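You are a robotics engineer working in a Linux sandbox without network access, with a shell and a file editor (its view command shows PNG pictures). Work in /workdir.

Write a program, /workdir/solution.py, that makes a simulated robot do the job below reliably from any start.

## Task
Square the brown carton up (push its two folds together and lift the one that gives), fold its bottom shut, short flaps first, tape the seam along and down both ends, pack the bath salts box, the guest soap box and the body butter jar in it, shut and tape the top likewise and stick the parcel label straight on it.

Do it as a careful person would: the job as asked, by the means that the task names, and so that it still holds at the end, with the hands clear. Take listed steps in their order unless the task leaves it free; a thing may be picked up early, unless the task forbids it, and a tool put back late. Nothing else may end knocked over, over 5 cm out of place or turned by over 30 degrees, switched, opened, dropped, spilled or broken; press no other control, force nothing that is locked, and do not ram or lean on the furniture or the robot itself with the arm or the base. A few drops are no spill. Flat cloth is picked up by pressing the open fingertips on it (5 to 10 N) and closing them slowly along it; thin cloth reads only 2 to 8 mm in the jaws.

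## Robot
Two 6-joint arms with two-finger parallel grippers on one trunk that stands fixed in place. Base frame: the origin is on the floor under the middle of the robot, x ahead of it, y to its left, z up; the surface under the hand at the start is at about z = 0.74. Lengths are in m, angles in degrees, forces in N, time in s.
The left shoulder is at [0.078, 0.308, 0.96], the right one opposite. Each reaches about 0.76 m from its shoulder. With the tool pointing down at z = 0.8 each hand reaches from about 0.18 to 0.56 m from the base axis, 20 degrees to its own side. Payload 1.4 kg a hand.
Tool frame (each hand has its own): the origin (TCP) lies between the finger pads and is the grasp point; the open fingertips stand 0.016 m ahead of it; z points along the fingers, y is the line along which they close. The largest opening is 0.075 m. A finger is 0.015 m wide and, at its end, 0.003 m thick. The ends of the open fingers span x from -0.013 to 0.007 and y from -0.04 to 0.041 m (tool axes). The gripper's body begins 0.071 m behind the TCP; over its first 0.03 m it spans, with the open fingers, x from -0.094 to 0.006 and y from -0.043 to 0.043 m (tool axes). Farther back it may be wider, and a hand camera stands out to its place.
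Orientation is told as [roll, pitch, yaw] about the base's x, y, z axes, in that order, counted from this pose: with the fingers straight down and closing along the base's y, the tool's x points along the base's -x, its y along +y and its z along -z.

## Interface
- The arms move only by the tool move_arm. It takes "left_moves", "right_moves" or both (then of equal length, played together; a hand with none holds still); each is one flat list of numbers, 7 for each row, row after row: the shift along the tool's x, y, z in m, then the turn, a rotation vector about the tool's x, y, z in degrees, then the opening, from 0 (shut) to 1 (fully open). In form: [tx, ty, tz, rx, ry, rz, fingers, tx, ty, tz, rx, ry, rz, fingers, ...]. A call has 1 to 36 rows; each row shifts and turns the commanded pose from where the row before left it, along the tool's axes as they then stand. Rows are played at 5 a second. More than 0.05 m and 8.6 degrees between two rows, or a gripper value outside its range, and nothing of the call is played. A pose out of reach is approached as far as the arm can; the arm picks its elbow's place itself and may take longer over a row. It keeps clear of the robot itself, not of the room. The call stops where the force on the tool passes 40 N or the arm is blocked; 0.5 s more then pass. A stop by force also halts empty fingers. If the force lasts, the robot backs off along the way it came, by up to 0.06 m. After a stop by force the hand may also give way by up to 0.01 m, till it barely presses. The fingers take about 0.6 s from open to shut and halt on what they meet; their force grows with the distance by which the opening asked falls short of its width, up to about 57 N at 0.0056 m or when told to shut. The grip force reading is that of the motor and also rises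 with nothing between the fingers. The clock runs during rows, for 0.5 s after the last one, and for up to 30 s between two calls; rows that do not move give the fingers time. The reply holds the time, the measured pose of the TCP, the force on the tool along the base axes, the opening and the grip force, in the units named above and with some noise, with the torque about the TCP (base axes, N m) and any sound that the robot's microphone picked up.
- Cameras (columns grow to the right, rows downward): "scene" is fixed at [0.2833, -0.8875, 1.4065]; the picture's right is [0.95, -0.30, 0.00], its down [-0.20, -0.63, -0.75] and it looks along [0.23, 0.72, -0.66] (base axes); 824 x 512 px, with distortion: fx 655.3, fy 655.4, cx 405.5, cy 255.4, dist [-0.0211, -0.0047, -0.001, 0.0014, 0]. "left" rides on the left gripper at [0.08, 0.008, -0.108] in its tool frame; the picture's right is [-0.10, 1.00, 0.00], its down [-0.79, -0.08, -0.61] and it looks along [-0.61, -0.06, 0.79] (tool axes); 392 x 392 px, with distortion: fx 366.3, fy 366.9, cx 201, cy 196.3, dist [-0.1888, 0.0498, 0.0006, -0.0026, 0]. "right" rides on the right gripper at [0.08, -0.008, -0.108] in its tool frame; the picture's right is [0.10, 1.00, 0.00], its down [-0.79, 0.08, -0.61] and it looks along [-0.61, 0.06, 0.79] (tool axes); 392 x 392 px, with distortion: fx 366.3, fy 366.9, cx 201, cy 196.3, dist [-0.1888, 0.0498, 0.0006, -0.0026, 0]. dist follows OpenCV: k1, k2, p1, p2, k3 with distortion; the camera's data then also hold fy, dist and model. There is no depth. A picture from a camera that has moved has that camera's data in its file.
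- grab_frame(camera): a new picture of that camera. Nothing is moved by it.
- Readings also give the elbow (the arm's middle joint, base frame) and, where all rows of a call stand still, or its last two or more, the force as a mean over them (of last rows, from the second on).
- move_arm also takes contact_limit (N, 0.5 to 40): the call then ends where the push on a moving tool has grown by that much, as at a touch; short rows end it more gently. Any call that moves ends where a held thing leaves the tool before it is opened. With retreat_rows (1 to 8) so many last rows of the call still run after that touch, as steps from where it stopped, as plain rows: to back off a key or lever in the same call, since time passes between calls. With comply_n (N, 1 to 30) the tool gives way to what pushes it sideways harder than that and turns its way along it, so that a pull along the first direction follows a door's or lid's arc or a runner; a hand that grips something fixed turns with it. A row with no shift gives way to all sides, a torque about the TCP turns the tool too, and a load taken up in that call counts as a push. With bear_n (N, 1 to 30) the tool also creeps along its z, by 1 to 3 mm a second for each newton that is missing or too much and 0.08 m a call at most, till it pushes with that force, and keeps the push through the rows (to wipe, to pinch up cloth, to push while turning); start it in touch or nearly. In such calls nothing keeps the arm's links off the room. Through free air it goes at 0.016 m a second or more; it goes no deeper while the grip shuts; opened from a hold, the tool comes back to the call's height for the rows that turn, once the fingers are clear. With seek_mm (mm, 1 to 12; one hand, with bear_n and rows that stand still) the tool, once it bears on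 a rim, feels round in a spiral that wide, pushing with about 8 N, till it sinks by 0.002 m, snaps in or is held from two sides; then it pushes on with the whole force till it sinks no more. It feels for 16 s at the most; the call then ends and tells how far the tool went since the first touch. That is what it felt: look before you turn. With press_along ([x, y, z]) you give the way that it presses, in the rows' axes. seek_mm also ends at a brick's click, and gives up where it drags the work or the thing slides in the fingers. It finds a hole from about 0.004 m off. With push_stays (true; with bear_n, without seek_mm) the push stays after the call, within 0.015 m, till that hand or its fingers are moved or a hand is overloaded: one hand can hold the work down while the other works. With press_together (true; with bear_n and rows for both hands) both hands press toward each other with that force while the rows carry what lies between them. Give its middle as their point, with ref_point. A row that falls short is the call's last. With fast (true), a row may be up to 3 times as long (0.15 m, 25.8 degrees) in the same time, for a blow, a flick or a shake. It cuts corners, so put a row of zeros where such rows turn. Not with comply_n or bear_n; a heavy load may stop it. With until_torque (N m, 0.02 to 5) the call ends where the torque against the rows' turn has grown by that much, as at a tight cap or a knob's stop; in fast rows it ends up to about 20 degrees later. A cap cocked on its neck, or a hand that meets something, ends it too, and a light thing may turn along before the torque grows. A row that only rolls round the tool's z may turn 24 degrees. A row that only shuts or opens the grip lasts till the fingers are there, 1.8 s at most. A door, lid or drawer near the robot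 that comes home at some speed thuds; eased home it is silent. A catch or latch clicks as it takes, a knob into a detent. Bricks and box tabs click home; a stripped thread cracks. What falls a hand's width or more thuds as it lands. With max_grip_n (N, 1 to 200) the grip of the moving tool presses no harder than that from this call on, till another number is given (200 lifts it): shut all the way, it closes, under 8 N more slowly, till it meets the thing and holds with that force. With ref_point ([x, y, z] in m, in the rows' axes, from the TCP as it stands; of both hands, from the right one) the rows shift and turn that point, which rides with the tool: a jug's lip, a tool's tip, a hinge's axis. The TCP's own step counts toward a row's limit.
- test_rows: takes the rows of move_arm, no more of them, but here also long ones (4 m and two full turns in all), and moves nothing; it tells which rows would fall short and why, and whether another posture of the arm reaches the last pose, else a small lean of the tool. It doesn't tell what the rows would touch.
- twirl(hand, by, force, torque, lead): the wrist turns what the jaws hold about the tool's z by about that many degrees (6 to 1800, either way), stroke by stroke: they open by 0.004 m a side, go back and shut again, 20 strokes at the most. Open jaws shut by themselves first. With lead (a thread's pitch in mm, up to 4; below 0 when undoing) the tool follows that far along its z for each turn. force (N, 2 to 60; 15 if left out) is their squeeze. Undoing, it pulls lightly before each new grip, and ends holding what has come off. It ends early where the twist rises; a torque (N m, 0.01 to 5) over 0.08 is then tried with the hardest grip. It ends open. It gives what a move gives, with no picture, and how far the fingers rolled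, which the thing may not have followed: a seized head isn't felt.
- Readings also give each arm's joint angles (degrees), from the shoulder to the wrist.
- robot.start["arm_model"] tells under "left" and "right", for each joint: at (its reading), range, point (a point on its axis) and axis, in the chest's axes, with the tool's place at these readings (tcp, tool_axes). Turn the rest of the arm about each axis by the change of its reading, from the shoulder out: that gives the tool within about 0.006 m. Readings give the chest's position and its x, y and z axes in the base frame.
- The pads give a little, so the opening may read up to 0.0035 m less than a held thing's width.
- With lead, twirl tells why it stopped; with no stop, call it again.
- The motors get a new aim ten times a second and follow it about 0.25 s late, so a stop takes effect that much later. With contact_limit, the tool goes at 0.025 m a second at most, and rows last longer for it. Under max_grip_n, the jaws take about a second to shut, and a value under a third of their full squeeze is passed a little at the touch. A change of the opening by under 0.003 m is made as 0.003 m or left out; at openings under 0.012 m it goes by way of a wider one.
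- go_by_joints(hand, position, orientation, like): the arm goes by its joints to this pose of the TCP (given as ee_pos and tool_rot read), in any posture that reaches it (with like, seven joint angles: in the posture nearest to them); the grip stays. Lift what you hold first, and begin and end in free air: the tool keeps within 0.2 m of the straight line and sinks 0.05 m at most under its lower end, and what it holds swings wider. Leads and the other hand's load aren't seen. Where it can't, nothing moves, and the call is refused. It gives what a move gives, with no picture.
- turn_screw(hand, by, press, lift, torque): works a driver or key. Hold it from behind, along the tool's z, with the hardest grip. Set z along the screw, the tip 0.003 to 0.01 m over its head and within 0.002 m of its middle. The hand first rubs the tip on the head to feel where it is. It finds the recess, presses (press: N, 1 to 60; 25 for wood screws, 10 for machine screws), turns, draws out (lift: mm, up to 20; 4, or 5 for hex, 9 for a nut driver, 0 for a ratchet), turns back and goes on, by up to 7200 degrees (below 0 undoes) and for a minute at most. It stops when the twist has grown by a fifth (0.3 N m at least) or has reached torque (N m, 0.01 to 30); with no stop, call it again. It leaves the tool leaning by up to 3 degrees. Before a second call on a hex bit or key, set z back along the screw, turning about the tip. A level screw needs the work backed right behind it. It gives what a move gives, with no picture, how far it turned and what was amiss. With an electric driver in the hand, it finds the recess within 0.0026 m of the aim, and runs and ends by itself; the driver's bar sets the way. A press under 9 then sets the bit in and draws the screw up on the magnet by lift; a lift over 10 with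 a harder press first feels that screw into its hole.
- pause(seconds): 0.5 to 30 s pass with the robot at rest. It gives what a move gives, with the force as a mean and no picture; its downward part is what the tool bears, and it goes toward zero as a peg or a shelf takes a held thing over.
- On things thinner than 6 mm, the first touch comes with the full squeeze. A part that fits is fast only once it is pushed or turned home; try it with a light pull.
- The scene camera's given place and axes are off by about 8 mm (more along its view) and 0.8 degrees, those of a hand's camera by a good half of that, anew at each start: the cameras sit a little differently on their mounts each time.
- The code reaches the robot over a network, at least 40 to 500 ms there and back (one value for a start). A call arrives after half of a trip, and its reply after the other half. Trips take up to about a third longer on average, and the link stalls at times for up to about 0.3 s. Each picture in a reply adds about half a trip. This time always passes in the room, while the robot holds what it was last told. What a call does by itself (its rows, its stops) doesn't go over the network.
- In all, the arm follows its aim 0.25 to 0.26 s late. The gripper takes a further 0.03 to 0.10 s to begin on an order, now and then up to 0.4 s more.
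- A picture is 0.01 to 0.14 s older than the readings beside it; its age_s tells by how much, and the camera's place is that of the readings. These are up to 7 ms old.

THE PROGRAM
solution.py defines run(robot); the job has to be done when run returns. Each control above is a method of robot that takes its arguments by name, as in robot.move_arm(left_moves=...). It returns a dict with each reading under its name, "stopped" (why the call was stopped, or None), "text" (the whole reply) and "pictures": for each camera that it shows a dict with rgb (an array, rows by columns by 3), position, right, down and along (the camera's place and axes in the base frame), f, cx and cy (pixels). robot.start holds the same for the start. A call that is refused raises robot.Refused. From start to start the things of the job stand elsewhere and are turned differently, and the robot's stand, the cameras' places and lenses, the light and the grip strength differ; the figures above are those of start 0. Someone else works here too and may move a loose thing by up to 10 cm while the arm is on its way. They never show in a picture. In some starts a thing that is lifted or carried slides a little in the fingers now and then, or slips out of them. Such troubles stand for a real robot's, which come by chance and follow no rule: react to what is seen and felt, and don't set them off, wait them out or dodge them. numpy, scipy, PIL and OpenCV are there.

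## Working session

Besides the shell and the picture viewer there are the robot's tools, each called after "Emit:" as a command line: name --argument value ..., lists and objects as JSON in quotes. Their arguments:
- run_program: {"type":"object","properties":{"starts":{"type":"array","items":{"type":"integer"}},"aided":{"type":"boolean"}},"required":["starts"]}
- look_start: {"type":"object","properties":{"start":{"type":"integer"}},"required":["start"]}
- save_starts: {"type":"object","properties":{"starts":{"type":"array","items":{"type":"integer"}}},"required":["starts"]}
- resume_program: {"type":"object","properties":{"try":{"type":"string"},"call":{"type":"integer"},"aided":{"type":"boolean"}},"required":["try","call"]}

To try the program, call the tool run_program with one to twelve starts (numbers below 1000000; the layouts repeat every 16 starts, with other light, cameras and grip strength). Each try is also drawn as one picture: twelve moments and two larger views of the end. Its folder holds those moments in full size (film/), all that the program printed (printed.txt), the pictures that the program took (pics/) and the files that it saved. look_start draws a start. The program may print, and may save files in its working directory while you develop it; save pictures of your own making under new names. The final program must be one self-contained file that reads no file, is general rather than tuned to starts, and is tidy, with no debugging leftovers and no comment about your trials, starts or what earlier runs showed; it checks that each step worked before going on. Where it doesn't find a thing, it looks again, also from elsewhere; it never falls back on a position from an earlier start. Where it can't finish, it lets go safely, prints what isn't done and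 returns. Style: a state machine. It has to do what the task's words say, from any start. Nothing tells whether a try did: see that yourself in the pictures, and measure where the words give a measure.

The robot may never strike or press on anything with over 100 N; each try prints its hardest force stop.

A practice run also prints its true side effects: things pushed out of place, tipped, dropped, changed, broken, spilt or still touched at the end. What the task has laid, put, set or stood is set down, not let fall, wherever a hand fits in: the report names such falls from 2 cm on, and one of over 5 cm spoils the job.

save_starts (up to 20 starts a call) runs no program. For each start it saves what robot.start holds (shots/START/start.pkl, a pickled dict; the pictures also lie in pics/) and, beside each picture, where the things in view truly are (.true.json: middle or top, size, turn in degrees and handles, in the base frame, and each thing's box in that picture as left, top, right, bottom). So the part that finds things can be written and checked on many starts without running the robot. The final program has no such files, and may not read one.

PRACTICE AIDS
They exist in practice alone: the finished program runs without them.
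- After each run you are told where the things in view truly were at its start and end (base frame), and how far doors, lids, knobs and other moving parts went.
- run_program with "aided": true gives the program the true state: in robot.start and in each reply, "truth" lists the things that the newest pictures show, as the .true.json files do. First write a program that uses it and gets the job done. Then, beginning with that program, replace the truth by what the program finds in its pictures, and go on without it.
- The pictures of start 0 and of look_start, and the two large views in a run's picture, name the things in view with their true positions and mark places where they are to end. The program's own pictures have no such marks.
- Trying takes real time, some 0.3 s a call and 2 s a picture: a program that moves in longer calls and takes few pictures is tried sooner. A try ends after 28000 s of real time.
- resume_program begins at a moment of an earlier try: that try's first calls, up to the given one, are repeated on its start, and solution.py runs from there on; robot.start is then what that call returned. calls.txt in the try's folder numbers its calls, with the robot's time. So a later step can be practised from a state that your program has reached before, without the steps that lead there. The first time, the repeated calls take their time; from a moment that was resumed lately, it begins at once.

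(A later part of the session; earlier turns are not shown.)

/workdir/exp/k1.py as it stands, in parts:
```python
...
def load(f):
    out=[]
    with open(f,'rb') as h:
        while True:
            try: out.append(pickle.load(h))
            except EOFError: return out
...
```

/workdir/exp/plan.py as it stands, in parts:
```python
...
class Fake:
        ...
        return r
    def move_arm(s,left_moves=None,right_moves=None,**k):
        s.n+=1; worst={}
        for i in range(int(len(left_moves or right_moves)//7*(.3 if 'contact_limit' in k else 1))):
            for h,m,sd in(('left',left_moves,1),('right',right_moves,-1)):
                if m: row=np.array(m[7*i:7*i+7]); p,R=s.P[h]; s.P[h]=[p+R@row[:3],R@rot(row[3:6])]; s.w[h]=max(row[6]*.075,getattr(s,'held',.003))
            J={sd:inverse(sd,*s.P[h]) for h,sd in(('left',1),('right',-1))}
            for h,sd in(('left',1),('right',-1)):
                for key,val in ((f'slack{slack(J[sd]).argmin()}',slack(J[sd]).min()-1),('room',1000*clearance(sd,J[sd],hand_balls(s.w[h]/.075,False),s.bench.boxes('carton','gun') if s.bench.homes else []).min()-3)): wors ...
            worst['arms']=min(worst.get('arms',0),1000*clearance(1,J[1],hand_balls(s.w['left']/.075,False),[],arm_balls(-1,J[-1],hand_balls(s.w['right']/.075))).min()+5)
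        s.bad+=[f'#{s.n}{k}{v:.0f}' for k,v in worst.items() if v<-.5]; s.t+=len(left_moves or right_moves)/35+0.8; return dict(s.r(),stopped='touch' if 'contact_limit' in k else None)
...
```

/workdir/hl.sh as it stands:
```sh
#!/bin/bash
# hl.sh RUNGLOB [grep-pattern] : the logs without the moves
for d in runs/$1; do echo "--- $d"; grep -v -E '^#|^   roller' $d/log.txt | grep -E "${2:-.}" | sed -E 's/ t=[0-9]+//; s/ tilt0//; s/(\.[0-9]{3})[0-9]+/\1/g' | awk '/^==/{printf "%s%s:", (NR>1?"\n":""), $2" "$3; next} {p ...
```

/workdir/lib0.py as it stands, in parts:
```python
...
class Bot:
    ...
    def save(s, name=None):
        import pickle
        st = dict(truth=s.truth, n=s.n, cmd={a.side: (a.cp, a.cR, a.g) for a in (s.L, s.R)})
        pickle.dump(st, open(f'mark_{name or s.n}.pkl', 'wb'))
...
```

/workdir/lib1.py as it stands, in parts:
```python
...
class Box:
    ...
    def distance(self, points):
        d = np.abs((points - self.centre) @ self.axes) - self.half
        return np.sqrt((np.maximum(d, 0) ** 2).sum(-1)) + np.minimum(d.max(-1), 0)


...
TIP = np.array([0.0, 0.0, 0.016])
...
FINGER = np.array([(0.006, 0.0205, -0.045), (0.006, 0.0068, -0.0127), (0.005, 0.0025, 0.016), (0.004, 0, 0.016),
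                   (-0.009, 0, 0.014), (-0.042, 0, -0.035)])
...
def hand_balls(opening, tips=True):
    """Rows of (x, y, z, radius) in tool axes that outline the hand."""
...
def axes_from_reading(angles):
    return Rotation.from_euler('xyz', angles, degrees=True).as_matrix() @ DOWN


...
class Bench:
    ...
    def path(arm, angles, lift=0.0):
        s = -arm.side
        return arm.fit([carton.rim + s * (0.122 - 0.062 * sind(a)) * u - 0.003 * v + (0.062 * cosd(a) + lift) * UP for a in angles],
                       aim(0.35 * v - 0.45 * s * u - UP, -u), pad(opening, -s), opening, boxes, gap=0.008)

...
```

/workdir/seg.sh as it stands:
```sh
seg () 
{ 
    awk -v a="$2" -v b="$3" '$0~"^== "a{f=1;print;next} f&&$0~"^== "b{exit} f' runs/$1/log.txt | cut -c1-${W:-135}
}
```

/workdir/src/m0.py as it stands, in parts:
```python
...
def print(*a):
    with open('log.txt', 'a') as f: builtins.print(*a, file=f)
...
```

```bash
cd /workdir && W=170 ./hl.sh "105_start6" | cut -d: -f1 | tr '\n' ',' ; echo; W=170 ./hl.sh "105_start6" | tail -32
```

```text
--- runs/105_start6,survey 0,square 83,judge 103,stand 108,judge 127,shift 132,judge 145,short_flaps 151,judge 163,far_flap 169,recover 185,judge 189,far_flap 195,recover 211,judge 215,far_flap 221,recover 237,judge 241,shift 247,judge 260,far_flap 265,recover 280,judge 284,far_flap 289,recover 305,judge 309,far_flap 315,judge 346,near_flap 352,judge 373,tape 379,tape 398,judge 442,turn_over 449,judge 470,pack 476,pack 499,judge 503,pack 509,pack 531,judge 535,pack 541,pack 563,pack 585,judge 589,shift 595,judge 613,short_flaps 619,judge 631,far_flap 637,judge 669,near_flap 676,judge 697,tape 703,judge 747,tape 753,judge 798,tape 810,judge 854,tape 860,judge 903,tape 909,judge 953,tape 959,judge 1003,tape 1009,judge 1053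,tape 1059,judge 1103,tape 1109,judge 1153,tape 1159,judge 1203,give_up 1209,finish 1209,
pack 585: SEE salts (1,6,181) [0.9  0.87] miss(3,4,0);
judge 589: CARTON up(435,-216,-86,90)(-1,0,-2,-2) 538 0.73 miss(1,0,0,0)(1,0,-2,-1); IN salts(-3,36,26)t0 soap(-32,-46,22)t5 jar(43,-30,27)t0;
shift 595: CONFIRM up(436,-215,-86,89)(-2,0,0,-2) 147 109 0.7 miss(3,1,0,0)(-1,0,-1,-1); gap -0.003;
judge 613: CARTON up(453,-163,-91,90)(-1,0,-1,-3) 540 0.72 miss(2,1,0,1)(0,0,-2,-2); IN salts(-3,36,26)t0 soap(-32,-47,22)t4 jar(43,-29,27)t0;
short_flaps 619: CONFIRM up(454,-162,-91,90)(-5,2,1,-1) 136 103 0.7 miss(4,2,0,0)(-3,2,1,0);
judge 631: CARTON up(453,-162,-91,90)(-1,60,-1,59) 518 0.77 miss(3,2,0,1)(1,-1,-1,1);
far_flap 637: lean 20; CONFIRM up(453,-163,-91,91)(-3,60,-2,58) 189 119 0.8 miss(3,1,0,1)(-1,-1,-2,1);
judge 669: CARTON up(453,-168,-93,90)(-2,85,45,87) 557 0.79 miss(1,1,0,0)(-1,-1,0,0);
near_flap 676: CONFIRM up(454,-167,-93,90)(-2,53,41,66) 98 70 0.61 miss(2,2,0,0)(-1,-33,-4,-21);
judge 697: CARTON up(453,-163,-93,90)(46,86,44,87) 419 0.8 miss(2,1,0,0)(1,-1,0,0);
tape 703: SEE gun (0,5,0) [0.94 0.72] miss(0,0,0); CONFIRM gun (1,1,0) [0.89 0.91] miss(1,1,-1); gunwidth 0.021; fork 0.001;
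judge 747: CARTON up(455,-163,-94,90)(90,90,90,90) 136 0.65 miss(2,1,0,0)(0,0,0,0); TAPED 0.0 0.54 1.0;
tape 753: SEE gun (-2,4,-1) [0.96 0.73] miss(0,0,-1); CONFIRM gun (1,0,0) [0.88 0.88] miss(1,0,-1); gunwidth 0.021; fork 0.000;
judge 798: DOUBT up(456,-163,-94,90)(90,90,90,90) 116 0.61; CARTON up(456,-163,-94,90)(90,90,90,90) 116 0.61 miss(2,1,0,0)(0,0,0,0); CARTON up(455,-164,-94,91)(90,90,90,9
tape 810: SEE gun (15,7,0) [0.94 0.72] miss(1,1,0); CONFIRM gun (1,1,0) [0.91 0.88] miss(1,1,0); gunwidth 0.021; fork 0.000;
judge 854: CARTON up(456,-164,-94,90)(90,90,90,90) 199 0.69 miss(2,1,0,0)(0,0,0,0); TAPED 0.46 0.69 1.0;
tape 860: SEE gun (3,5,0) [0.96 0.72] miss(0,0,-1); CONFIRM gun (1,0,0) [0.89 0.88] miss(1,0,-1); gunwidth 0.021; fork 0.000;
judge 903: CARTON up(456,-164,-94,90)(90,90,90,90) 227 0.73 miss(3,2,0,0)(0,0,0,0); TAPED 0.46 0.69 1.0;
tape 909: SEE gun (2,2,0) [0.94 0.73] miss(1,1,-1); CONFIRM gun (1,0,0) [0.89 0.88] miss(2,1,-1); gunwidth 0.021; fork 0.000;
judge 953: CARTON up(457,-165,-94,90)(90,90,90,90) 196 0.7 miss(3,1,0,0)(0,0,0,0); TAPED 0.54 0.69 1.0;
tape 959: SEE gun (0,3,0) [0.95 0.73] miss(1,1,-1); CONFIRM gun (1,0,0) [0.89 0.88] miss(2,1,-1); gunwidth 0.021; fork 0.000;
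judge 1003: CARTON up(457,-165,-94,90)(90,90,90,90) 254 0.72 miss(2,1,0,1)(1,0,0,0); TAPED 0.54 0.77 1.0;
tape 1009: SEE gun (-1,4,0) [0.94 0.73] miss(1,0,0); CONFIRM gun (0,0,0) [0.89 0.88] miss(2,0,0); gunwidth 0.021; fork 0.000;
judge 1053: CARTON up(458,-165,-94,90)(90,90,90,90) 197 0.7 miss(2,1,1,0)(1,0,0,0); TAPED 0.54 0.77 1.0;
tape 1059: SEE gun (-1,3,0) [0.94 0.73] miss(1,0,-1); CONFIRM gun (0,0,0) [0.9  0.91] miss(1,1,-1); gunwidth 0.021; fork 0.000;
judge 1103: CARTON up(458,-165,-94,90)(90,90,90,90) 216 0.72 miss(2,1,1,0)(1,0,0,0); TAPED 0.54 0.77 1.0;
tape 1109: SEE gun (0,2,0) [0.92 0.9 ] miss(1,-1,0); CONFIRM gun (1,1,-1) [0.91 0.88] miss(1,0,0); gunwidth 0.021; fork 0.000;
judge 1153: CARTON up(458,-166,-95,90)(90,90,90,90) 217 0.71 miss(3,1,0,0)(1,0,0,0); TAPED 0.54 0.77 1.0;
tape 1159: SEE gun (-2,2,0) [0.94 0.73] miss(1,0,0); CONFIRM gun (1,0,0) [0.92 0.88] miss(1,0,-1); gunwidth 0.021; fork 0.001;
judge 1203: CARTON up(459,-167,-95,90)(90,90,90,90) 202 0.72 miss(2,0,0,1)(1,0,0,0); TAPED 0.54 0.77 1.0;
give_up 1209: PRINT Not done: shutting and taping the top, putting the tape gun back, sticking the label on;
finish 1209: END label(-285,84,-28) yaw-86.0(-29,-27);
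```

```bash
cd /workdir && cat pc.py | head -30; python3 -W ignore pc.py 3 420 105_start4 @0.52,-0.17,0.93,0.14 188 214; cp v/a.png v/b.png; source seg.sh; seg 105_start6 far_flap recover | tail -5; awk '/^== far_flap 315/{f=1} f&&/^== judge/{exit} f' runs/105_start6/log.txt | sed -n 6,14p | cut -c1-135
```

```text
#!/usr/bin/env python3
"""pc.py cols size RUN n[:cam][@x,y,z,half] ... : pictures at or before the calls n (Spy numbers)"""
import sys; sys.path.insert(0,'/workdir/exp')
from data import *
from PIL import ImageDraw
cols,S=int(sys.argv[1]),int(sys.argv[2]); ims=[]; at=None
for a in sys.argv[3:]:
    if 'start' in a: R=Replay(glob.glob('/workdir/runs/'+a)[0]); continue
    if a[0]=='@': at=eval(a[1:]) if a[1:] else None; continue
    n,_,cam=a.partition(':'); cam={'':'scene','l':'left','r':'right'}[cam]
    k=max(k for k,(f,o) in R.file.items() if k<=int(n) and cam in o['pictures']); f,o=R.file[k]; im=Image.open(f).convert('RGB')
    if at and cam=='scene':
        p=o['pictures'][cam]; v=View(dict(p,rgb=np.array(im)),*picture_pose(p)); c=v.project(np.array(at[:3])); r=at[3]*p['f']/norm(np.array(at[:3])-v.eye)
        im=im.crop((int(c[0]-r),int(c[1]-.8*r),int(c[0]+r),int(c[1]+.8*r)))
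    im=im.resize((S,int(.8*S)),Image.BICUBIC); D=ImageDraw.Draw(im); D.rectangle((0,0,30,11),fill='black'); D.text((2,0),str(k),fill='yellow'); ims.append(np.array(im))
sheet(ims,cols)
#180 R(533,-228,1030)e(0,1,0)f(-8,-2,-5)w75 legs(441,-168,-86,89)(-1,60,-1,93) t90 z876 
#182 R(533,-229,1030)e(1,0,0)f(0,0,1)w75 legs(441,-168,-86,89)(-1,60,-1,93) t90 z876 
#183 R(539,-230,937)e(-7,-2,2)f(-2,1,5)w75 legs(442,-168,-86,89)(-1,90,-1,93) t90 z876 
#184 R(547,-228,930)e(11,1,8)f(-1,-1,6)w34 legs(449,-168,-84,88)(-1,90,6,93) t90 z876 
PRINT far_flap: the fingers do not shut on the far flap
CONFIRM legs(436,-169,-94,89)(-1,60,1,56) 181 128 0.78 miss(4,2,0,0)(0,0,1,1)
#323 L(429,-104,925)e(3,1,2)f(0,1,4)w0 legs(433,-172,-94,89)(-1,60,0,93) t90 z876 
#325 L(427,-106,923)e(1,-1,0)f(3,-2,5)w0 legs(433,-172,-94,89)(-1,60,0,96) t90 z876 
#326 R(511,-247,1024)e(-5,-2,-6)f(-7,-2,-3)w75 legs(433,-172,-94,89)(-1,60,0,97) t90 z876 
#328 R(515,-244,1026)e(-2,1,-4)f(9,2,4)w75 legs(433,-172,-94,89)(-1,60,0,97) t90 z876 
#329 R(519,-244,937)e(-12,2,2)f(-1,1,4)w75 legs(434,-172,-94,89)(-1,90,0,97) t90 z876 
#330 R(525,-243,930)e(4,2,8)f(-6,-1,7)w3 legs(443,-172,-93,88)(-1,87,22,97) t90 z876 
#331 R(516,-242,929)e(-8,3,5)f(5,2,4)w3 legs(437,-172,-93,89)(-1,88,50,96) t90 z876 
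#332 L(440,-29,1036)e(7,-3,-7)f(0,-1,-2)w0 legs(437,-172,-93,89)(-1,88,50,86) t90 z876 
```

View /workdir/v/b.png

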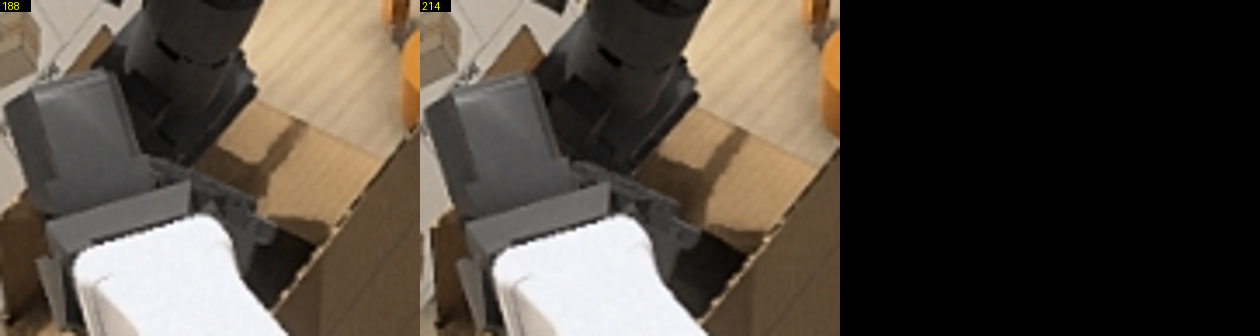

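```bash
cd /workdir && grep -B2 "stopped in row" runs/105_start10/log.txt | grep -v PRINT | cut -c1-90 | head -14; python3 -W ignore - <<'EOF'
import sys; sys.path.insert(0,'/workdir/exp')
from data import *
import pickle
f=open('runs/105_start10/obs.pkl','rb'); O=[]
while True:
    try: O.append(pickle.load(f))
    except EOFError: break
for o in O:
    if o['n'] in (93,94): print(o['text'][:900].replace('\n',' | ')); print(np.round(np.array(o['kw']['left_moves']).reshape(-1,7),4))
EOF
python3 -W ignore pc.py 3 420 105_start10 @0.37,0.03,0.79,0.13 95 @ 88:l; cp v/a.png v/b.png; python3 -W ignore pc.py 3 420 105_start6 @0.455,-0.165,0.84,0.16 753 810 1209;  cp v/a.png v/c.png; python3 -c "
from PIL import Image
a,b=Image.open('v/b.png'),Image.open('v/c.png'); c=Image.new('RGB',(a.width,a.height+b.height)); c.paste(a,(0,0)); c.paste(b,(0,a.height)); c.save('v/a.png')"
```

```text
#91 L(367,7,751)e(-2,1,-1)f(0,0,3)w0 R(439,-426,758)e(-1,1,1)f(0,-1,3)w0 lie(409,-121,-81,
#93 L(369,6,752)e(0,0,0)f(0,-1,2)w0 R(441,-426,758)e(0,1,0)f(-2,0,2)w0 lie(409,-121,-81,2)
#94 L(367,3,746)e(-1,-3,10)f(-3,4,3)w0 R(440,-427,743)e(-1,0,0)f(0,-1,-2)w0 lie(409,-121,-
--
#115 L(368,9,750)e(0,2,-2)f(0,0,4)w0 R(439,-426,758)e(-1,1,0)f(0,0,2)w0 lie(409,-121,-81,2
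#117 L(369,7,751)e(1,0,-1)f(1,-1,2)w0 R(441,-426,758)e(0,0,0)f(0,1,2)w0 lie(409,-121,-81,2
#118 L(367,3,747)e(-1,-3,10)f(0,1,3)w0 R(440,-426,743)e(0,0,0)f(-1,0,0)w0 lie(409,-121,-81
--
#139 L(366,8,751)e(-2,1,-1)f(0,0,3)w0 R(438,-426,758)e(-2,1,0)f(-1,1,2)w0 lie(409,-121,-81
#141 L(367,7,752)e(0,0,0)f(0,1,2)w0 R(440,-426,757)e(0,1,0)f(0,0,2)w0 lie(409,-121,-81,2)(
#142 L(367,3,747)e(-1,-3,11)f(-3,3,2)w0 R(441,-426,744)e(0,0,1)f(0,0,-2)w0 lie(409,-121,-8
--
#163 L(366,9,750)e(-1,2,-2)f(1,-1,3)w0 R(437,-425,758)e(-2,1,0)f(1,0,4)w0 lie(409,-121,-81
#165 L(367,8,751)e(-1,0,-1)f(1,-1,0)w0 R(441,-426,757)e(1,1,0)f(-3,1,3)w0 lie(409,-121,-81
time: 177.2 | left_ee_pos: [0.3631, 0.0066, 0.7597] | left_tool_rot: [-32.4, -13.9, 23.0] | left_wrist_force: [0.3, -0.6, 2.3] | left_torque: [0.11, 0.04, 0.06] | left_gripper_width: 0.0 | left_grip_force: 39.0 | left_joint angles: [36.9, 33.8, 0.0, 127.0, -15.4, 84.6, 57.5] | left_elbow: [0.1939, 0.2, 1.1789] | right_ee_pos: [0.4363, -0.4305, 0.7717] | right_tool_rot: [0.1, -16.5, 10.4] | right_wrist_force: [-1.6, 0.0, 2.2] | right_torque: [0.01, 0.09, -0.04] | right_gripper_width: 0.0 | right_grip_force: 36.9 | right_joint angles: [-19.5, 36.6, 0.0, 105.4, 23.6, 81.8, -28.9] | right_elbow: [0.2271, -0.3591, 1.1721] | left joints allow a turn about the tool's z of: [180.0, -60.0] | right joints allow a turn about the tool's z of: [150.0, -90.0] | chest position: [-0.0, 0.0001, 0.96] | chest axes: [[1.0, 0.0, 0.0], [0.0, 1.0, 0.0], [0.0, 0.0, 1.0]]
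[[-0.0002  0.0002 -0.0001 -0.0331  0.2017  0.0282  0.    ]
 [ 0.      0.      0.     -0.      0.      0.      0.    ]]
time: 179.0 | left_ee_pos: [0.3613, 0.0034, 0.7538] | left_tool_rot: [-32.7, -13.4, 23.3] | left_wrist_force: [-3.3, 3.9, 3.1] | left_torque: [-0.13, -0.03, 0.01] | left_gripper_width: 0.0 | left_grip_force: 0.0 | left_joint angles: [37.4, 35.2, 0.0, 127.1, -16.9, 84.6, 58.4] | left_elbow: [0.1969, 0.1961, 1.1761] | right_ee_pos: [0.4353, -0.4314, 0.7567] | right_tool_rot: [0.3, -16.2, 10.2] | right_wrist_force: [0.1, -0.8, -2.1] | right_torque: [-0.01, -0.03, 0.0] | right_gripper_width: 0.0 | right_grip_force: 36.7 | right_joint angles: [-19.7, 38.9, 0.0, 105.7, 21.4, 81.7, -28.9] | right_elbow: [0.2349, -0.3631, 1.1659] | left joints allow a turn about the tool's z of: [180.0, -60.0] | right joints allow a turn about the tool's z of: [150.0, -90.0] | chest position: [-0.0, 0.0001, 0.96] | chest axes: [[1.0, 0.0, 0.0001], [0.0, 1.0, -0.0001], [-0.0001, 0.0001, 1.0]] | stops so far: 1, the hardest at 43 N | stopped in row 3 (left 
[[ 0.0014  0.0027  0.0044 -0.5686 -0.7213 -0.127   0.    ]
 [ 0.0015  0.0026  0.0044 -0.5684 -0.721  -0.1276  0.    ]
 [ 0.0015  0.0026  0.0044 -0.5683 -0.7207 -0.1283  0.    ]]
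```

View /workdir/v/a.png

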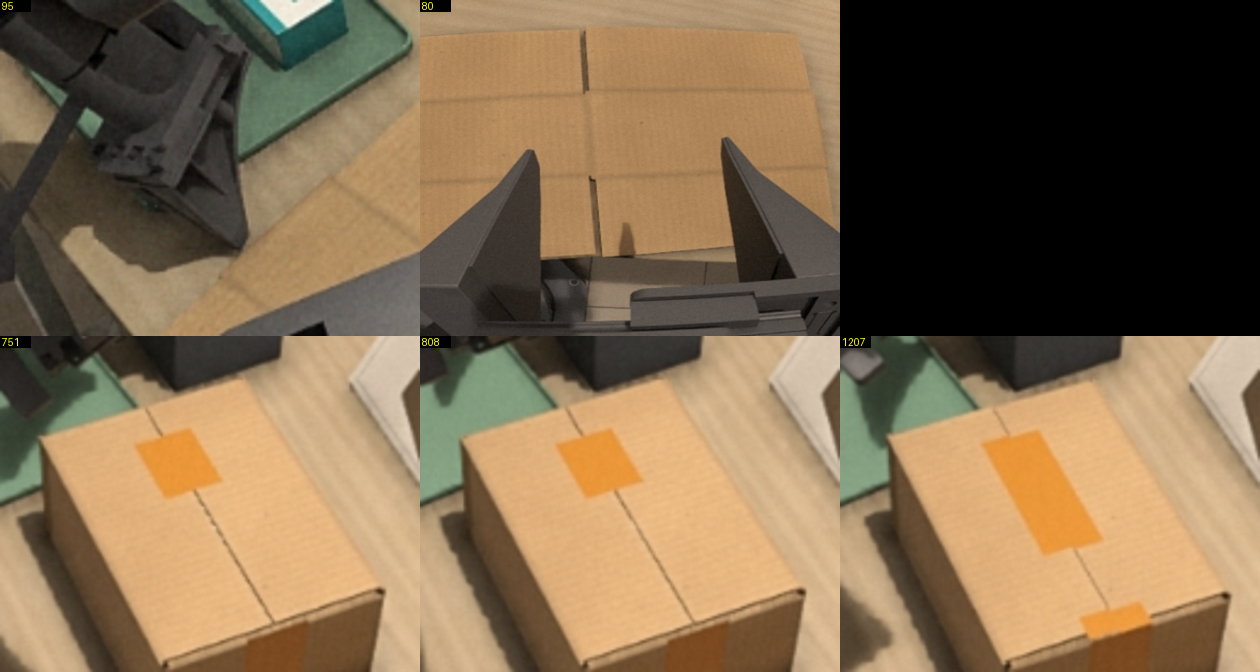

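```bash
cd /workdir && sed -n '/^def hand_balls/,/^def arm_balls/p' p/b_kinematics.py; sed -n '/^def lay_strip/,/^def let_go/p' p/j_tape.py;  awk '/^== tape 703/{f=1} f&&/^== judge/{exit} f' runs/105_start6/log.txt | grep -E "roller" | cut -c1-150; echo;  awk '/^== tape 398/{f=1} f&&/^== judge/{exit} f' runs/105_start6/log.txt | grep -E "roller" | cut -c1-150; python3 -W ignore - <<'EOF'
from lib1 import *
j=np.array([37.4,35.2,127.1,-16.9,84.6,58.4])
p,R=np.array([0.3613, 0.0034, 0.7538]),axes_from_reading([-32.7, -13.4, 23.3])
p=p+np.array([367,3,746])/1000-(p+R@TIP)
B=hand_balls(0.0); W=p+B[:,:3]@R.T
d=Box([.395,.095,.764],0,[.03,.03,.022]).distance(W)-B[:,3]; i=d.argmin(); print(d[i],B[i],W[i]); print(R)
d=W[:,2]-B[:,3]-.74; print(np.sort(d)[:5])
EOF
```

```text
def hand_balls(opening, tips=True):
    """Rows of (x, y, z, radius) in tool axes that outline the hand."""
    gap = 0.0375 * opening
    slices = ((0.016, 0.003, -0.008), (-0.005, 0.010, -0.027), (-0.03, 0.019, -0.05), (-0.055, 0.028, -0.07))
    balls = [(x, s * (gap + thick), z, 0) for z, thick, back in slices[0 if tips else 2:]
             for s in (-1, 1) for x in (0.006, back)]
    balls += [(-0.094, s * (gap + 0.012), -0.056, 0) for s in (-1, 1)]
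    balls += [(x, y, z, 0) for x in (0.006, -0.044, -0.094) for y in (-0.045, 0, 0.045) for z in (-0.06, -0.09)]
    balls += [(-0.044, 0, -0.12, 0.032), (-0.044, 0, -0.16, 0.032)]
    balls += [(0.025, 0, -0.12, 0.005), (0.055, 0, -0.12, 0.005), (0.093, 0, -0.124, 0.02)]
    return np.array(balls)


def arm_parts(side, p, R, opening):
    """The arm as convex pieces: (points, radius) each."""
    elbow, wrist, yaw_axis, motor = (place[0] for place in forward(side, inverse(side, p, R))[2])
    finger = np.vstack([FINGER, (0.006, 0, -0.07), (0.006, 0.03, -0.07), (-0.07, 0, -0.07), (-0.07, 0.03, -0.07)])
    finger = finger + [0, 0.0375 * opening, 0]
    slab = np.array([(x, y, z) for x in (-0.094, 0.006) for y in (-0.05, 0.05) for z in (-0.062, -0.09)])
    hand = [(finger, 0.003), (finger * [1, -1, 1], 0.003), (slab, 0.002), ([(-0.044, 0, -0.11), (-0.044, 0, -0.17)], 0.04),
            ([(0, 0, -0.12), (0.093, 0, -0.124)], 0.022)]
    limbs = [([wrist, yaw_axis, motor], 0.05), ([elbow, wrist], 0.05), ([arm_base(side), elbow], 0.055)]
    return [(p + np.array(points) @ R.T, radius) for points, radius in hand] + [(np.array(a), r) for a, r in limbs]


def arm_balls(side, joints, hand):
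def lay_strip(bench):
    """Roll the tape up the right end, over the edge and along the seam past its middle; there the blade cuts it.

    The soft wrist makes the roller jump as it passes the edge, so it is eased over and then brought back to the edge.
    """
    hands, right, carton = bench.hands, bench.hands.right, bench.carton
    wall, top, low = LONG / 2 + CARD + ROLLER_RADIUS, CARD / 2 + ROLLER_RADIUS, -0.05 if carton.lower else -0.06
    offset = np.zeros(2)

    def roll(along, height, lean, push=0.0, press=0.0):
        """Gives where the roller has got to."""
        hands.move(right=at_seam(bench, along + offset[0], height, lean, -push * carton.u - press * UP, offset[1]), step=0.007, turn=4)
        roller = (right.tip((ROLLER - bench.grip[0]) @ bench.grip[1]) - carton.rim) @ carton.axes
        offset[1] -= 0.6 * roller[1] * bool(push or press)
        log('   roller', I(roller * 1000), true_roller(bench))
        return roller

    hands.move(right=[at_seam(bench, wall + gap, low, 45) for gap in (0.04, 0.015)], step=0.02)
    hands.settle(right)
    offset[0] = np.clip(roll(wall, low, 45, 6.5)[0] - wall, -0.012, 0.012)
    for height in (-0.035, -0.015):
        roll(wall, height, 44, 6)
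    for height in np.arange(-0.004, 0.025, 0.004):
        if roll(wall, height, 42, 4.5)[0] < wall + offset[0] - 0.014:
            break
    else:
        raise Trouble('the roller does not pass the edge')
    roll(0.108, top, 38, 0, 2)
    if roll(0.108, top, 32, 0, 7)[2] < top - 0.012:
        raise Trouble('the roller has slipped off the edge')
    for step in ((0.085, top, 26), (0.04, top, 22), (0, top, 20), (-0.04, top, 20)):
        roll(*step, 1, 8)
    hands.move(right=[at_seam(bench, along, top + height, lean) for along, height, lean in
                      ((-0.045, 0.012, 35), (-0.05, 0.035, 55), (-0.04, 0.1, 45))], step=0.012, turn=5)
    bench.carton = Carton(*carton.place[:2], carton.yaw, 90, [90] * 4, carton.lower)


def let_go(bench):
   roller (134,-1,-49) true(136,1,-55) lean 43 pitch 2 age 0
   roller (134,3,-34) true(135,3,-39) lean 43 pitch 2 age 0
   roller (134,3,-15) true(134,5,-18) lean 43 pitch 3 age 0
   roller (135,3,1) true(134,5,-3) lean 41 pitch 3 age 0
   roller (134,2,4) true(135,2,1) lean 41 pitch 2 age 0
   roller (127,-3,13) true(127,-3,9) lean 43 pitch 2 age 0
   roller (114,-11,22) true(113,-12,17) lean 45 pitch -0 age 0
   roller (105,13,20) true(104,13,17) lean 38 pitch 3 age 0
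   roller (111,10,16) true(111,10,14) lean 31 pitch 3 age 0
   roller (76,-4,17) true(75,-4,14) lean 27 pitch 2 age 0
   roller (24,-5,17) true(26,-4,13) lean 23 pitch 1 age 0
   roller (-22,-6,16) true(-23,-6,13) lean 22 pitch 1 age 0
   roller (-64,-4,16) true(-64,-6,12) lean 22 pitch 0 age 0

   roller (134,-1,-60) true(135,6,-65) lean 44 pitch 2 age 0
   roller (132,2,-34) true(135,8,-39) lean 43 pitch 2 age 0
   roller (132,2,-15) true(135,6,-20) lean 43 pitch 2 age 0
   roller (132,5,0) true(135,10,-6) lean 41 pitch 3 age 0
   roller (132,3,3) true(135,8,-2) lean 42 pitch 3 age 0
   roller (132,1,7) true(135,5,2) lean 42 pitch 2 age 0
   roller (115,-10,20) true(114,-5,15) lean 46 pitch 0 age 0
   roller (104,10,19) true(102,14,15) lean 39 pitch 2 age 0
   roller (107,11,17) true(106,16,14) lean 32 pitch 4 age 0
   roller (77,0,17) true(76,4,13) lean 27 pitch 2 age 0
   roller (22,-1,16) true(21,5,13) lean 25 pitch 2 age 0
   roller (-22,-6,17) true(-24,-1,14) lean 23 pitch 1 age 0
   roller (-66,-6,17) true(-67,-1,13) lean 24 pitch 1 age 0
0.007859471263403209 [-0.05   0.019 -0.03   0.   ] [0.3895 0.0571 0.7853]
[[-0.8934 -0.2179  0.3928]
 [-0.3848  0.8224 -0.419 ]
 [-0.2317 -0.5255 -0.8186]]
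[0.003  0.0062 0.0063 0.0094 0.0165]
```

```bash
cd /workdir && awk '/^== tape 703/{f=1} f&&/^== judge/{exit} f' runs/105_start6/log.txt | grep -E "^#" | sed -n 12,30p | cut -c1-120; echo;  awk '/^== tape 398/{f=1} f&&/^== judge/{exit} f' runs/105_start6/log.txt | grep -E "^#" | sed -n 20,29p| cut -c1-120; grep -n "^FINGER\|^ITEMS\|^ROLLER\|^CARD\|^LONG" -A2 p/*.py | cut -c1-220 | head -24
```

```text
#724 L(460,-83,844)e(17,-25,29)f(2,-1,16)w75 up(453,-165,-94,90)(90,90,88,90) t-90 z792 
#725 R(443,-461,894)e(-10,8,-5)f(3,-4,-7)w22 up(453,-165,-94,90)(90,90,88,90) t-90 z792 
#727 R(453,-469,902)e(-1,1,3)f(-4,2,0)w22 up(453,-165,-94,90)(90,90,88,90) t-90 z792 
#728 R(454,-452,900)e(8,-20,3)f(1,-10,-5)w22 up(453,-165,-94,90)(90,90,88,90) t-90 z792 heard: rip, snap, rip
#729 R(457,-450,919)e(9,-20,4)f(1,-7,-8)w22 up(453,-165,-94,90)(90,90,88,90) t-90 z792 heard: snap, rip
#730 R(457,-450,939)e(11,-20,3)f(1,-5,-9)w22 up(453,-165,-94,90)(90,90,88,90) t-90 z792 heard: rip
#731 R(457,-447,958)e(11,-17,7)f(0,-5,-9)w22 up(453,-165,-94,90)(90,90,88,90) t-90 z792 heard: rip
#732 R(455,-446,962)e(11,-16,7)f(1,-4,-8)w22 up(453,-165,-94,90)(90,90,88,90) t-90 z792 
#733 R(453,-442,966)e(10,-12,6)f(0,-1,-8)w22 up(453,-164,-94,90)(90,90,89,90) t-90 z792 
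#734 R(451,-434,967)e(7,-4,3)f(0,0,-9)w22 up(453,-164,-94,90)(90,90,89,90) t-90 z792 
#735 R(467,-411,986)e(10,1,8)f(4,-4,-5)w22 up(453,-164,-94,90)(90,90,89,90) t-90 z792 
#736 R(462,-401,999)e(17,1,20)f(4,-4,-2)w22 up(453,-164,-94,90)(90,90,90,90) t-90 z792 
#737 R(455,-355,1007)e(19,3,24)f(5,-2,-2)w22 up(453,-164,-94,90)(90,90,90,90) t-90 z792 
#738 R(460,-295,1013)e(24,8,28)f(0,0,-5)w22 up(453,-164,-94,90)(90,90,90,90) t-90 z792 heard: snap
#739 R(463,-246,1015)e(23,14,29)f(-5,-1,-4)w22 up(453,-164,-94,90)(90,90,90,90) t-90 z792 
#740 R(467,-204,1015)e(22,18,30)f(-5,-3,-3)w22 up(453,-164,-94,90)(90,90,90,90) t-90 z792 heard: rip, rip
#741 R(482,-272,1086)e(17,7,21)f(1,-1,-8)w22 up(453,-164,-94,90)(90,90,90,90) t-90 z792 heard: snap
#742 L(474,-37,936)e(12,-5,2)f(0,-1,-2)w75 up(453,-164,-94,90)(90,90,90,90) t-90 z792 
#743 R(389,-624,816)e(-12,1,5)f(-4,7,-3)w22 up(453,-164,-94,90)(90,90,90,90) t-90 z792 

#428 R(427,-451,1047)e(10,-15,3)f(1,-3,-8)w22 legs(432,-168,-95,90)(90,90,90,90) t90 z878 
#429 R(424,-440,1049)e(8,-5,1)f(-1,1,-8)w22 legs(432,-170,-95,90)(90,90,90,90) t90 z876 heard: rip
#430 R(438,-416,1068)e(9,1,6)f(2,-1,-7)w22 legs(432,-170,-95,90)(90,90,90,90) t90 z876 
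#431 R(436,-405,1081)e(16,2,17)f(1,0,-3)w22 legs(432,-170,-95,90)(90,90,90,90) t90 z876 
#432 R(433,-362,1091)e(22,2,23)f(2,-3,-1)w22 legs(432,-170,-95,90)(90,90,90,90) t90 z876 
#433 R(440,-301,1095)e(28,7,26)f(-1,-1,-4)w22 legs(432,-170,-95,90)(90,90,90,90) t90 z876 heard: rip, rip
#434 R(442,-252,1099)e(27,13,29)f(-4,-2,-5)w22 legs(432,-170,-95,90)(90,90,90,90) t90 z876 heard: rip
#435 R(446,-211,1097)e(25,16,29)f(-4,-1,0)w22 legs(432,-170,-95,90)(90,90,90,90) t90 z876 heard: rip, rip
#436 R(460,-280,1169)e(17,4,20)f(-4,1,-8)w22 legs(432,-170,-95,90)(90,90,90,90) t90 z876 heard: snap
#437 L(448,-45,1020)e(5,-6,2)f(-2,1,-3)w75 legs(432,-167,-95,90)(90,90,90,90) t90 z876 
p/b_kinematics.py:12:FINGER = np.array([(0.006, 0.0205, -0.045), (0.006, 0.0068, -0.0127), (0.005, 0.0025, 0.016), (0.004, 0, 0.016),
p/b_kinematics.py-13-                   (-0.009, 0, 0.014), (-0.042, 0, -0.035)])
p/b_kinematics.py-14-FOREARM_BALLS = 6
--
p/e_things.py:6:LONG, SHORT, DEEP, FLAP, CARD = 0.24, 0.17, 0.101, 0.086, 0.004
p/e_things.py-7-FLAT_SKEW, TAPE = 2.2, 0.048
p/e_things.py-8-SEAM = np.array([(-0.125, 0, -0.035), (-0.125, 0, 0.003), (0.125, 0, 0.003), (0.125, 0, -0.035)])
--
p/e_things.py:10:ROLLER, ROLLER_RADIUS, GUN_HEIGHT = np.array([0.2303, -0.034, 0]), 0.0125, 0.029
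p/e_things.py-11-
p/e_things.py-12-
--
p/g_survey.py:3:ITEMS = ('salts', 'soap', 'jar')
p/g_survey.py-4-UNSEEN = [Box([0.55, 0, 0.76], 0, [0.35, 0.9, 0.08]), Box([0.85, -0.3, 0.85], 0, [0.24, 0.6, 0.17])]
p/g_survey.py-5-
```

```bash
cd /workdir && for s in 0 2 3; do W=170 ./hl.sh "105_start$s" | cut -d: -f1 | cut -d' ' -f1 | grep -v judge| tr '\n' ' ' ; grep TAPED runs/105_start$s/log.txt | cut -d' ' -f2- | tr '\n' ';'; grep -E "PRINT|END|DOUBT" runs/105_start$s/log.txt | cut -c1-100;  done; sed -n 1,92p p/j_tape.py
```

```text
--- survey square stand short_flaps far_flap near_flap tape tape spin spin tape turn_over pack pack pack pack pack pack pack shift short_flaps far_flap near_flap tape spin spin tape return_gun return_gun label press_label finish 1.0 0.54 1.0;0.54 1.0 0.0;1.0 1.0 1.0;1.0 0.54 1.0;0.54 1.0 0.0;1.0 1.0 1.0;1.0 1.0 1.0;END label(0,-33,2) yaw2.0 tilt0(2,2)
--- survey square stand short_flaps far_flap near_flap tape tape spin spin tape turn_over pack pack pack pack pack pack pack pack shift short_flaps far_flap near_flap tape spin spin tape return_gun return_gun label press_label finish 1.0 0.54 1.0;0.54 1.0 0.0;1.0 1.0 1.0;1.0 0.54 1.0;0.54 1.0 0.0;1.0 1.0 1.0;1.0 1.0 1.0;END label(-2,-37,2) yaw-1.0 tilt0(2,2)
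--- survey square stand shift short_flaps far_flap shift near_flap tape tape spin spin tape turn_over pack pack pack pack pack pack pack pack shift short_flaps far_flap near_flap tape spin spin tape return_gun return_gun label press_label finish 1.0 0.54 1.0;0.62 1.0 0.0;1.0 1.0 1.0;1.0 0.54 1.0;0.54 1.0 0.0;1.0 1.0 1.0;1.0 1.0 1.0;END label(-1,-37,2) yaw0.0 tilt0(2,2)
# ---------------------------------------------------------------- taping

GUN_BALLS = np.array([(0.11, 0.015, 0, 0.05), (0.1244, 0.027, 0, 0.06), (0.18, -0.015, 0, 0.03), (*ROLLER, 0.028), (-0.05, 0, 0, 0.022)])
GUN_WEIGHT = 6.0
SPIN = -15


def gun_grip(backward):
    """The tool's pose in the gun's axes. Only with the camera toward the roller can the wrist hold the gun upright."""
    return np.array([0.04, 0, -0.003]), aim([sind(22), 0, -cosd(22)], x=[1 if backward else -1, 0, 0])


def on_gun(place, grip, height=0.0, opening=0.0):
    """The hand's pose with this grip on the gun as it lies at the place."""
    axes = rot(place[2] * UP)
    return on_table(place, GUN_HEIGHT + height) + axes @ grip[0], axes @ grip[1], opening


def hold_gun(bench, grip):
    bench.grip = grip
    bench.hands.right.load = np.column_stack([(GUN_BALLS[:, :3] - grip[0]) @ grip[1], GUN_BALLS[:, 3]])
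    bench.hands.right.weight = GUN_WEIGHT


def pick_gun(bench, backward):
    hands, right, place, grip = bench.hands, bench.hands.right, bench.places['gun'], gun_grip(backward)
    hands.travel(right, [on_gun(place, grip, height, 0.7) for height in (0.09, 0.05)], bench.boxes())
    hands.settle(right)
    bench.confirm('gun', right)
    hands.move(right=on_gun(place, grip, 0, 0.7), step=0.015)
    hands.move(right=on_gun(place, grip), max_grip_n=200)
    log('gunwidth', right.width)
    if not 0.017 < right.width < 0.027:
        raise Trouble("the gun's handle is not between the fingers")
    hold_gun(bench, grip)
    right.holds = ('gun', bench.places.pop('gun'))
    hands.move(right=on_gun(place, grip, 0.06), step=0.015)


def put_gun(bench, place):
    hands, right, grip = bench.hands, bench.hands.right, bench.grip
    hands.travel(right, [on_gun(place, grip, 0.06)], bench.boxes())
    hands.settle(right)
    hands.move(right=[on_gun(place, grip, height) for height in (0.02, 0.002)], step=0.008)
    right.load, right.weight, right.holds = right.load[:0], 0.0, None
    bench.places['gun'], bench.grip = place, None
    hands.move(right=[on_gun(place, grip)] * 2 + [on_gun(place, grip, 0, 0.7)] * 3 + [on_gun(place, grip, 0.09, 0.7)])


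def gun_rest(bench):
    """The place next to its own where the gun can be taken with the camera toward the roller."""
    home, hub = bench.homes['gun'], GUN_BALLS[1, :3]
    middle = on_table(home) + rot(home[2] * UP) @ hub
    middle[0] = max(min(middle[0] - 0.02, 0.47), bench.homes['tray'][0] - 0.04)
    places = [np.array([*(middle - rot(yaw * UP) @ hub)[:2], yaw]) for yaw in range(0, 61, 3)]
    return min(places, key=lambda place: 0.1 * abs(place[2] - home[2]) + sum(
        bench.hands.right.lacks(*on_gun(place + [0, 0, -4], gun_grip(True), height)[:2], hand_balls(0.7, False), []).sum()
        for height in (0, 0.09)))


def at_seam(bench, along, height, lean, force=np.zeros(3), aside=0.0):
    """The hand's pose with the gun's roller at this place in the seam's plane, pushing with this force."""
    carton, (p, R) = bench.carton, bench.grip
    axes = aim(-carton.v, x=-sind(lean) * carton.u - cosd(lean) * UP)
    pose = carton.rim + along * carton.u + aside * carton.v + height * UP + axes @ (p - ROLLER), axes @ R, 0.0
    return bench.hands.right.pressing(pose, force, (ROLLER - p) @ R)


def bring_gun(bench):
    bench.hands.travel(bench.hands.right, [at_seam(bench, 0.19, 0.0, 40)], bench.boxes())
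    bench.hands.settle(bench.hands.right)


def lay_strip(bench):
    """Roll the tape up the right end, over the edge and along the seam past its middle; there the blade cuts it.

    The soft wrist makes the roller jump as it passes the edge, so it is eased over and then brought back to the edge.
    """
    hands, right, carton = bench.hands, bench.hands.right, bench.carton
    wall, top, low = LONG / 2 + CARD + ROLLER_RADIUS, CARD / 2 + ROLLER_RADIUS, -0.05 if carton.lower else -0.06
    offset = np.zeros(2)

    def roll(along, height, lean, push=0.0, press=0.0):
        """Gives where the roller has got to."""
        hands.move(right=at_seam(bench, along + offset[0], height, lean, -push * carton.u - press * UP, offset[1]), step=0.007, turn=4)
        roller = (right.tip((ROLLER - bench.grip[0]) @ bench.grip[1]) - carton.rim) @ carton.axes
        offset[1] -= 0.6 * roller[1] * bool(push or press)
        log('   roller', I(roller * 1000), true_roller(bench))
        return roller

    hands.move(right=[at_seam(bench, wall + gap, low, 45) for gap in (0.04, 0.015)], step=0.02)
    hands.settle(right)
```

```bash
cd /workdir && for n in 753 810; do awk -v n=$n '$0~"^== tape "n{f=1} f&&/^== judge/{exit} f' runs/105_start6/log.txt | grep -E "^#|roller" | sed -E 's/up\([0-9,-]*\)//; s/ t-?90 z[0-9]+//; s/ age 0//; s/^#[0-9]+ R\([0-9,-]*\)//' | awk '/roller/{print prev, $3,$5,$7} {prev=$0}' | tail -8; echo; done;  awk '/^== tape/{c++} c>=4&&/^== judge/{exit} c>=4' runs/105_start0/log.txt | grep -E "^#|roller" | sed -E 's/up\([0-9,-]*\)//; s/ t-?90 z[0-9]+//; s/ age 0//; s/^#[0-9]+ R\([0-9,-]*\)//' | awk '/roller/{print prev, $3,$5,$7} {prev=$0}' | tail -8
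```

```text
e(10,-16,5)f(1,-3,-6)w22 (90,90,90,90)  true(134,20,4) 41 6
e(7,-5,3)f(0,0,-8)w22 (90,90,90,90)  true(113,9,17) 46 4
e(7,3,8)f(4,-4,-4)w22 (90,90,90,90)  true(101,30,15) 39 7
e(16,3,22)f(3,-2,-2)w22 (90,90,90,90)  true(108,31,13) 31 7
e(22,3,27)f(2,-2,-3)w22 (90,90,90,90)  true(76,21,14) 27 6
e(26,9,32)f(0,-2,-4)w22 (90,90,90,90)  true(23,18,14) 24 6
e(28,12,34)f(-4,-2,-3)w22 (90,90,90,90)  true(-19,19,14) 22 6
e(26,19,35)f(-5,-2,-2)w22 (90,90,90,90)  true(-65,18,14) 23 6

e(10,-12,5)f(0,-2,-7)w22 (90,90,90,90) heard: snap, rip true(127,12,9) 43 5
e(7,-4,2)f(0,-1,-8)w22 (90,90,90,90)  true(112,0,18) 46 2
e(8,2,8)f(5,-5,-4)w22 (90,90,90,90)  true(103,24,18) 38 5
e(15,1,19)f(5,-4,-2)w22 (90,90,90,90)  true(110,22,13) 31 6
e(21,3,24)f(3,-2,-2)w22 (90,90,90,90)  true(77,11,14) 27 4
e(24,10,28)f(3,-2,-1)w22 (90,90,90,90)  true(22,8,14) 23 3
e(24,15,29)f(-5,-1,-3)w22 (90,90,90,90) heard: snap, rip true(-24,6,15) 23 3
e(25,19,30)f(-4,-3,-2)w22 (90,90,90,90) heard: rip, rip true(-65,11,13) 22 3

e(7,-16,0)f(2,-4,-8)w22 (90,90,90,90)  true(134,7,0) 41 3
e(5,-8,1)f(1,-2,-6)w22 (90,90,90,90) heard: rip true(118,-1,14) 45 2
e(1,3,3)f(5,-5,-3)w22 (90,90,90,90)  true(103,8,14) 38 3
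e(6,3,14)f(4,-4,0)w22 (90,90,90,90)  true(106,10,13) 32 3
e(10,0,19)f(5,-4,2)w22 (90,90,90,90) heard: rip true(80,6,13) 27 3
e(13,-1,24)f(4,-3,3)w22 (90,90,90,90) heard: rip true(32,3,14) 23 2
e(16,0,27)f(4,-2,2)w22 (90,90,90,90) heard: rip true(-8,6,13) 21 3
e(15,2,29)f(4,-2,4)w22 (90,90,90,90) heard: rip true(-49,6,14) 21 3
```

```bash
cd /workdir && sed -n '/def boxes/,/def seek/p' p/g_survey.py; grep -n "jar" p/e_things.py | head; python3 -W ignore - <<'EOF'
from lib1 import *
p,R=np.array([0.3613, 0.0034, 0.7538]),axes_from_reading([-32.7, -13.4, 23.3])
p=p+np.array([367,3,746])/1000-(p+R@TIP)
f=np.vstack([FINGER,(0.006,0,-0.07),(0.006,0.028,-0.06),(-0.07,0,-0.06),(-0.07,0.028,-0.06)])
rng=np.random.default_rng(0); P=rng.dirichlet(np.ones(len(f))*.15,200000)@f
for s in (1,-1):
    W=p+(P*[1,s,1])@R.T; d=np.maximum(np.hypot(W[:,0]-.395,W[:,1]-.098)-.03,W[:,2]-.787); i=d.argmin(); print(d[i],P[i],W[i])
slab=rng.uniform([-.094,-.045,-.09],[.006,.045,-.06],(100000,3)); W=p+slab@R.T; d=np.maximum(np.hypot(W[:,0]-.395,W[:,1]-.098)-.03,W[:,2]-.787); i=d.argmin(); print(d[i],slab[i],W[i])
EOF
grep -h -A1 "^CONFIRM lie.*,[0-9])(" runs/10[15]_start*/log.txt | grep -c . ; for d in runs/10[15]_start* runs/09[5-9]_start*; do awk '/^== square/{f=1} f&&/^CONFIRM/{g=1} g&&/^#/{c++; if(c==3){print FILENAME, $2; exit}}' $d/log.txt; done
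```

```text
    def boxes(self, *without):
        """What the arms have to keep clear of."""
        boxes = [Box(self.eyes.scene[0], 0, [0.06] * 3)]
        if not self.homes:
            return boxes + UNSEEN
        boxes += together({name: place for name, place in self.places.items() if name not in without}).solids
        boxes.append(Box(on_table(self.homes['leaflet']) + [0.3, -0.5, 0], 0, [0.27, 0.3, 0.13]))
        return boxes + ([] if 'carton' in without else [self.carton.bulk()])

    def work_place(self, room, nearest=0.45):
        """Where the carton's middle is `room` from the tray, as near to the arms as the table and the leaflet allow."""
        tray, leaflet = self.homes['tray'], self.homes['leaflet']
        y = SHAPES['tray'].placed(*tray).edges[..., 1].min() - room
        foot = leaflet[0] - (y - leaflet[1]) * math.tan(math.radians(leaflet[2]))
        return np.array([min(max(nearest, tray[0] - 0.025), foot - 0.18), y])

    def seek(self, name, arm, centre, reach, views, step=0.012):
4:SIZES = {'salts': (0.12, 0.052, 0.038), 'soap': (0.078, 0.05, 0.03), 'jar': (0.05, 0.05, 0.04)}
38:def jar_shape():
39:    radius, top = SIZES['jar'][0] / 2, TRAY_FLOOR + SIZES['jar'][2]
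151:SHAPES = {'salts': printed_box(SIZES['salts'], 'teal'), 'soap': printed_box(SIZES['soap'], 'purple'), 'jar': jar_shape(),
0.005959048972177736 [-0.0502  0.0213 -0.0402] [0.3851 0.0634 0.7924]
0.019722181444048137 [-0.055   0.0001 -0.0425] [0.3932 0.0486 0.8067]
0.007075271122223614 [-0.0381  0.0449 -0.0608] [0.3611 0.0867 0.7941]
50
runs/101_start0/log.txt L(508,-113,740)e(4,-2,3)f(-10,7,5)w0
runs/101_start10/log.txt L(367,2,739)e(-3,-1,3)f(-7,16,24)w0
runs/101_start13/log.txt L(505,-148,740)e(-1,-2,4)f(1,1,9)w0
runs/101_start2/log.txt L(534,-41,741)e(13,-9,4)f(-6,4,4)w0
runs/101_start3/log.txt L(434,-26,742)e(3,-3,6)f(-7,8,12)w0
runs/101_start4/log.txt L(384,5,743)e(1,-6,7)f(-6,7,11)w0
runs/105_start0/log.txt L(505,-109,739)e(2,-1,3)f(-11,7,5)w0
runs/105_start10/log.txt L(367,3,746)e(-1,-3,10)f(-3,4,3)w0
runs/105_start2/log.txt L(532,-39,741)e(12,-8,5)f(-7,3,3)w0
runs/105_start3/log.txt L(436,-30,741)e(3,-3,4)f(-5,6,7)w0
runs/105_start4/log.txt L(393,2,741)e(4,-6,5)f(-5,7,11)w0
runs/105_start6/log.txt L(364,-53,742)e(3,-4,6)f(-5,7,11)w0
```

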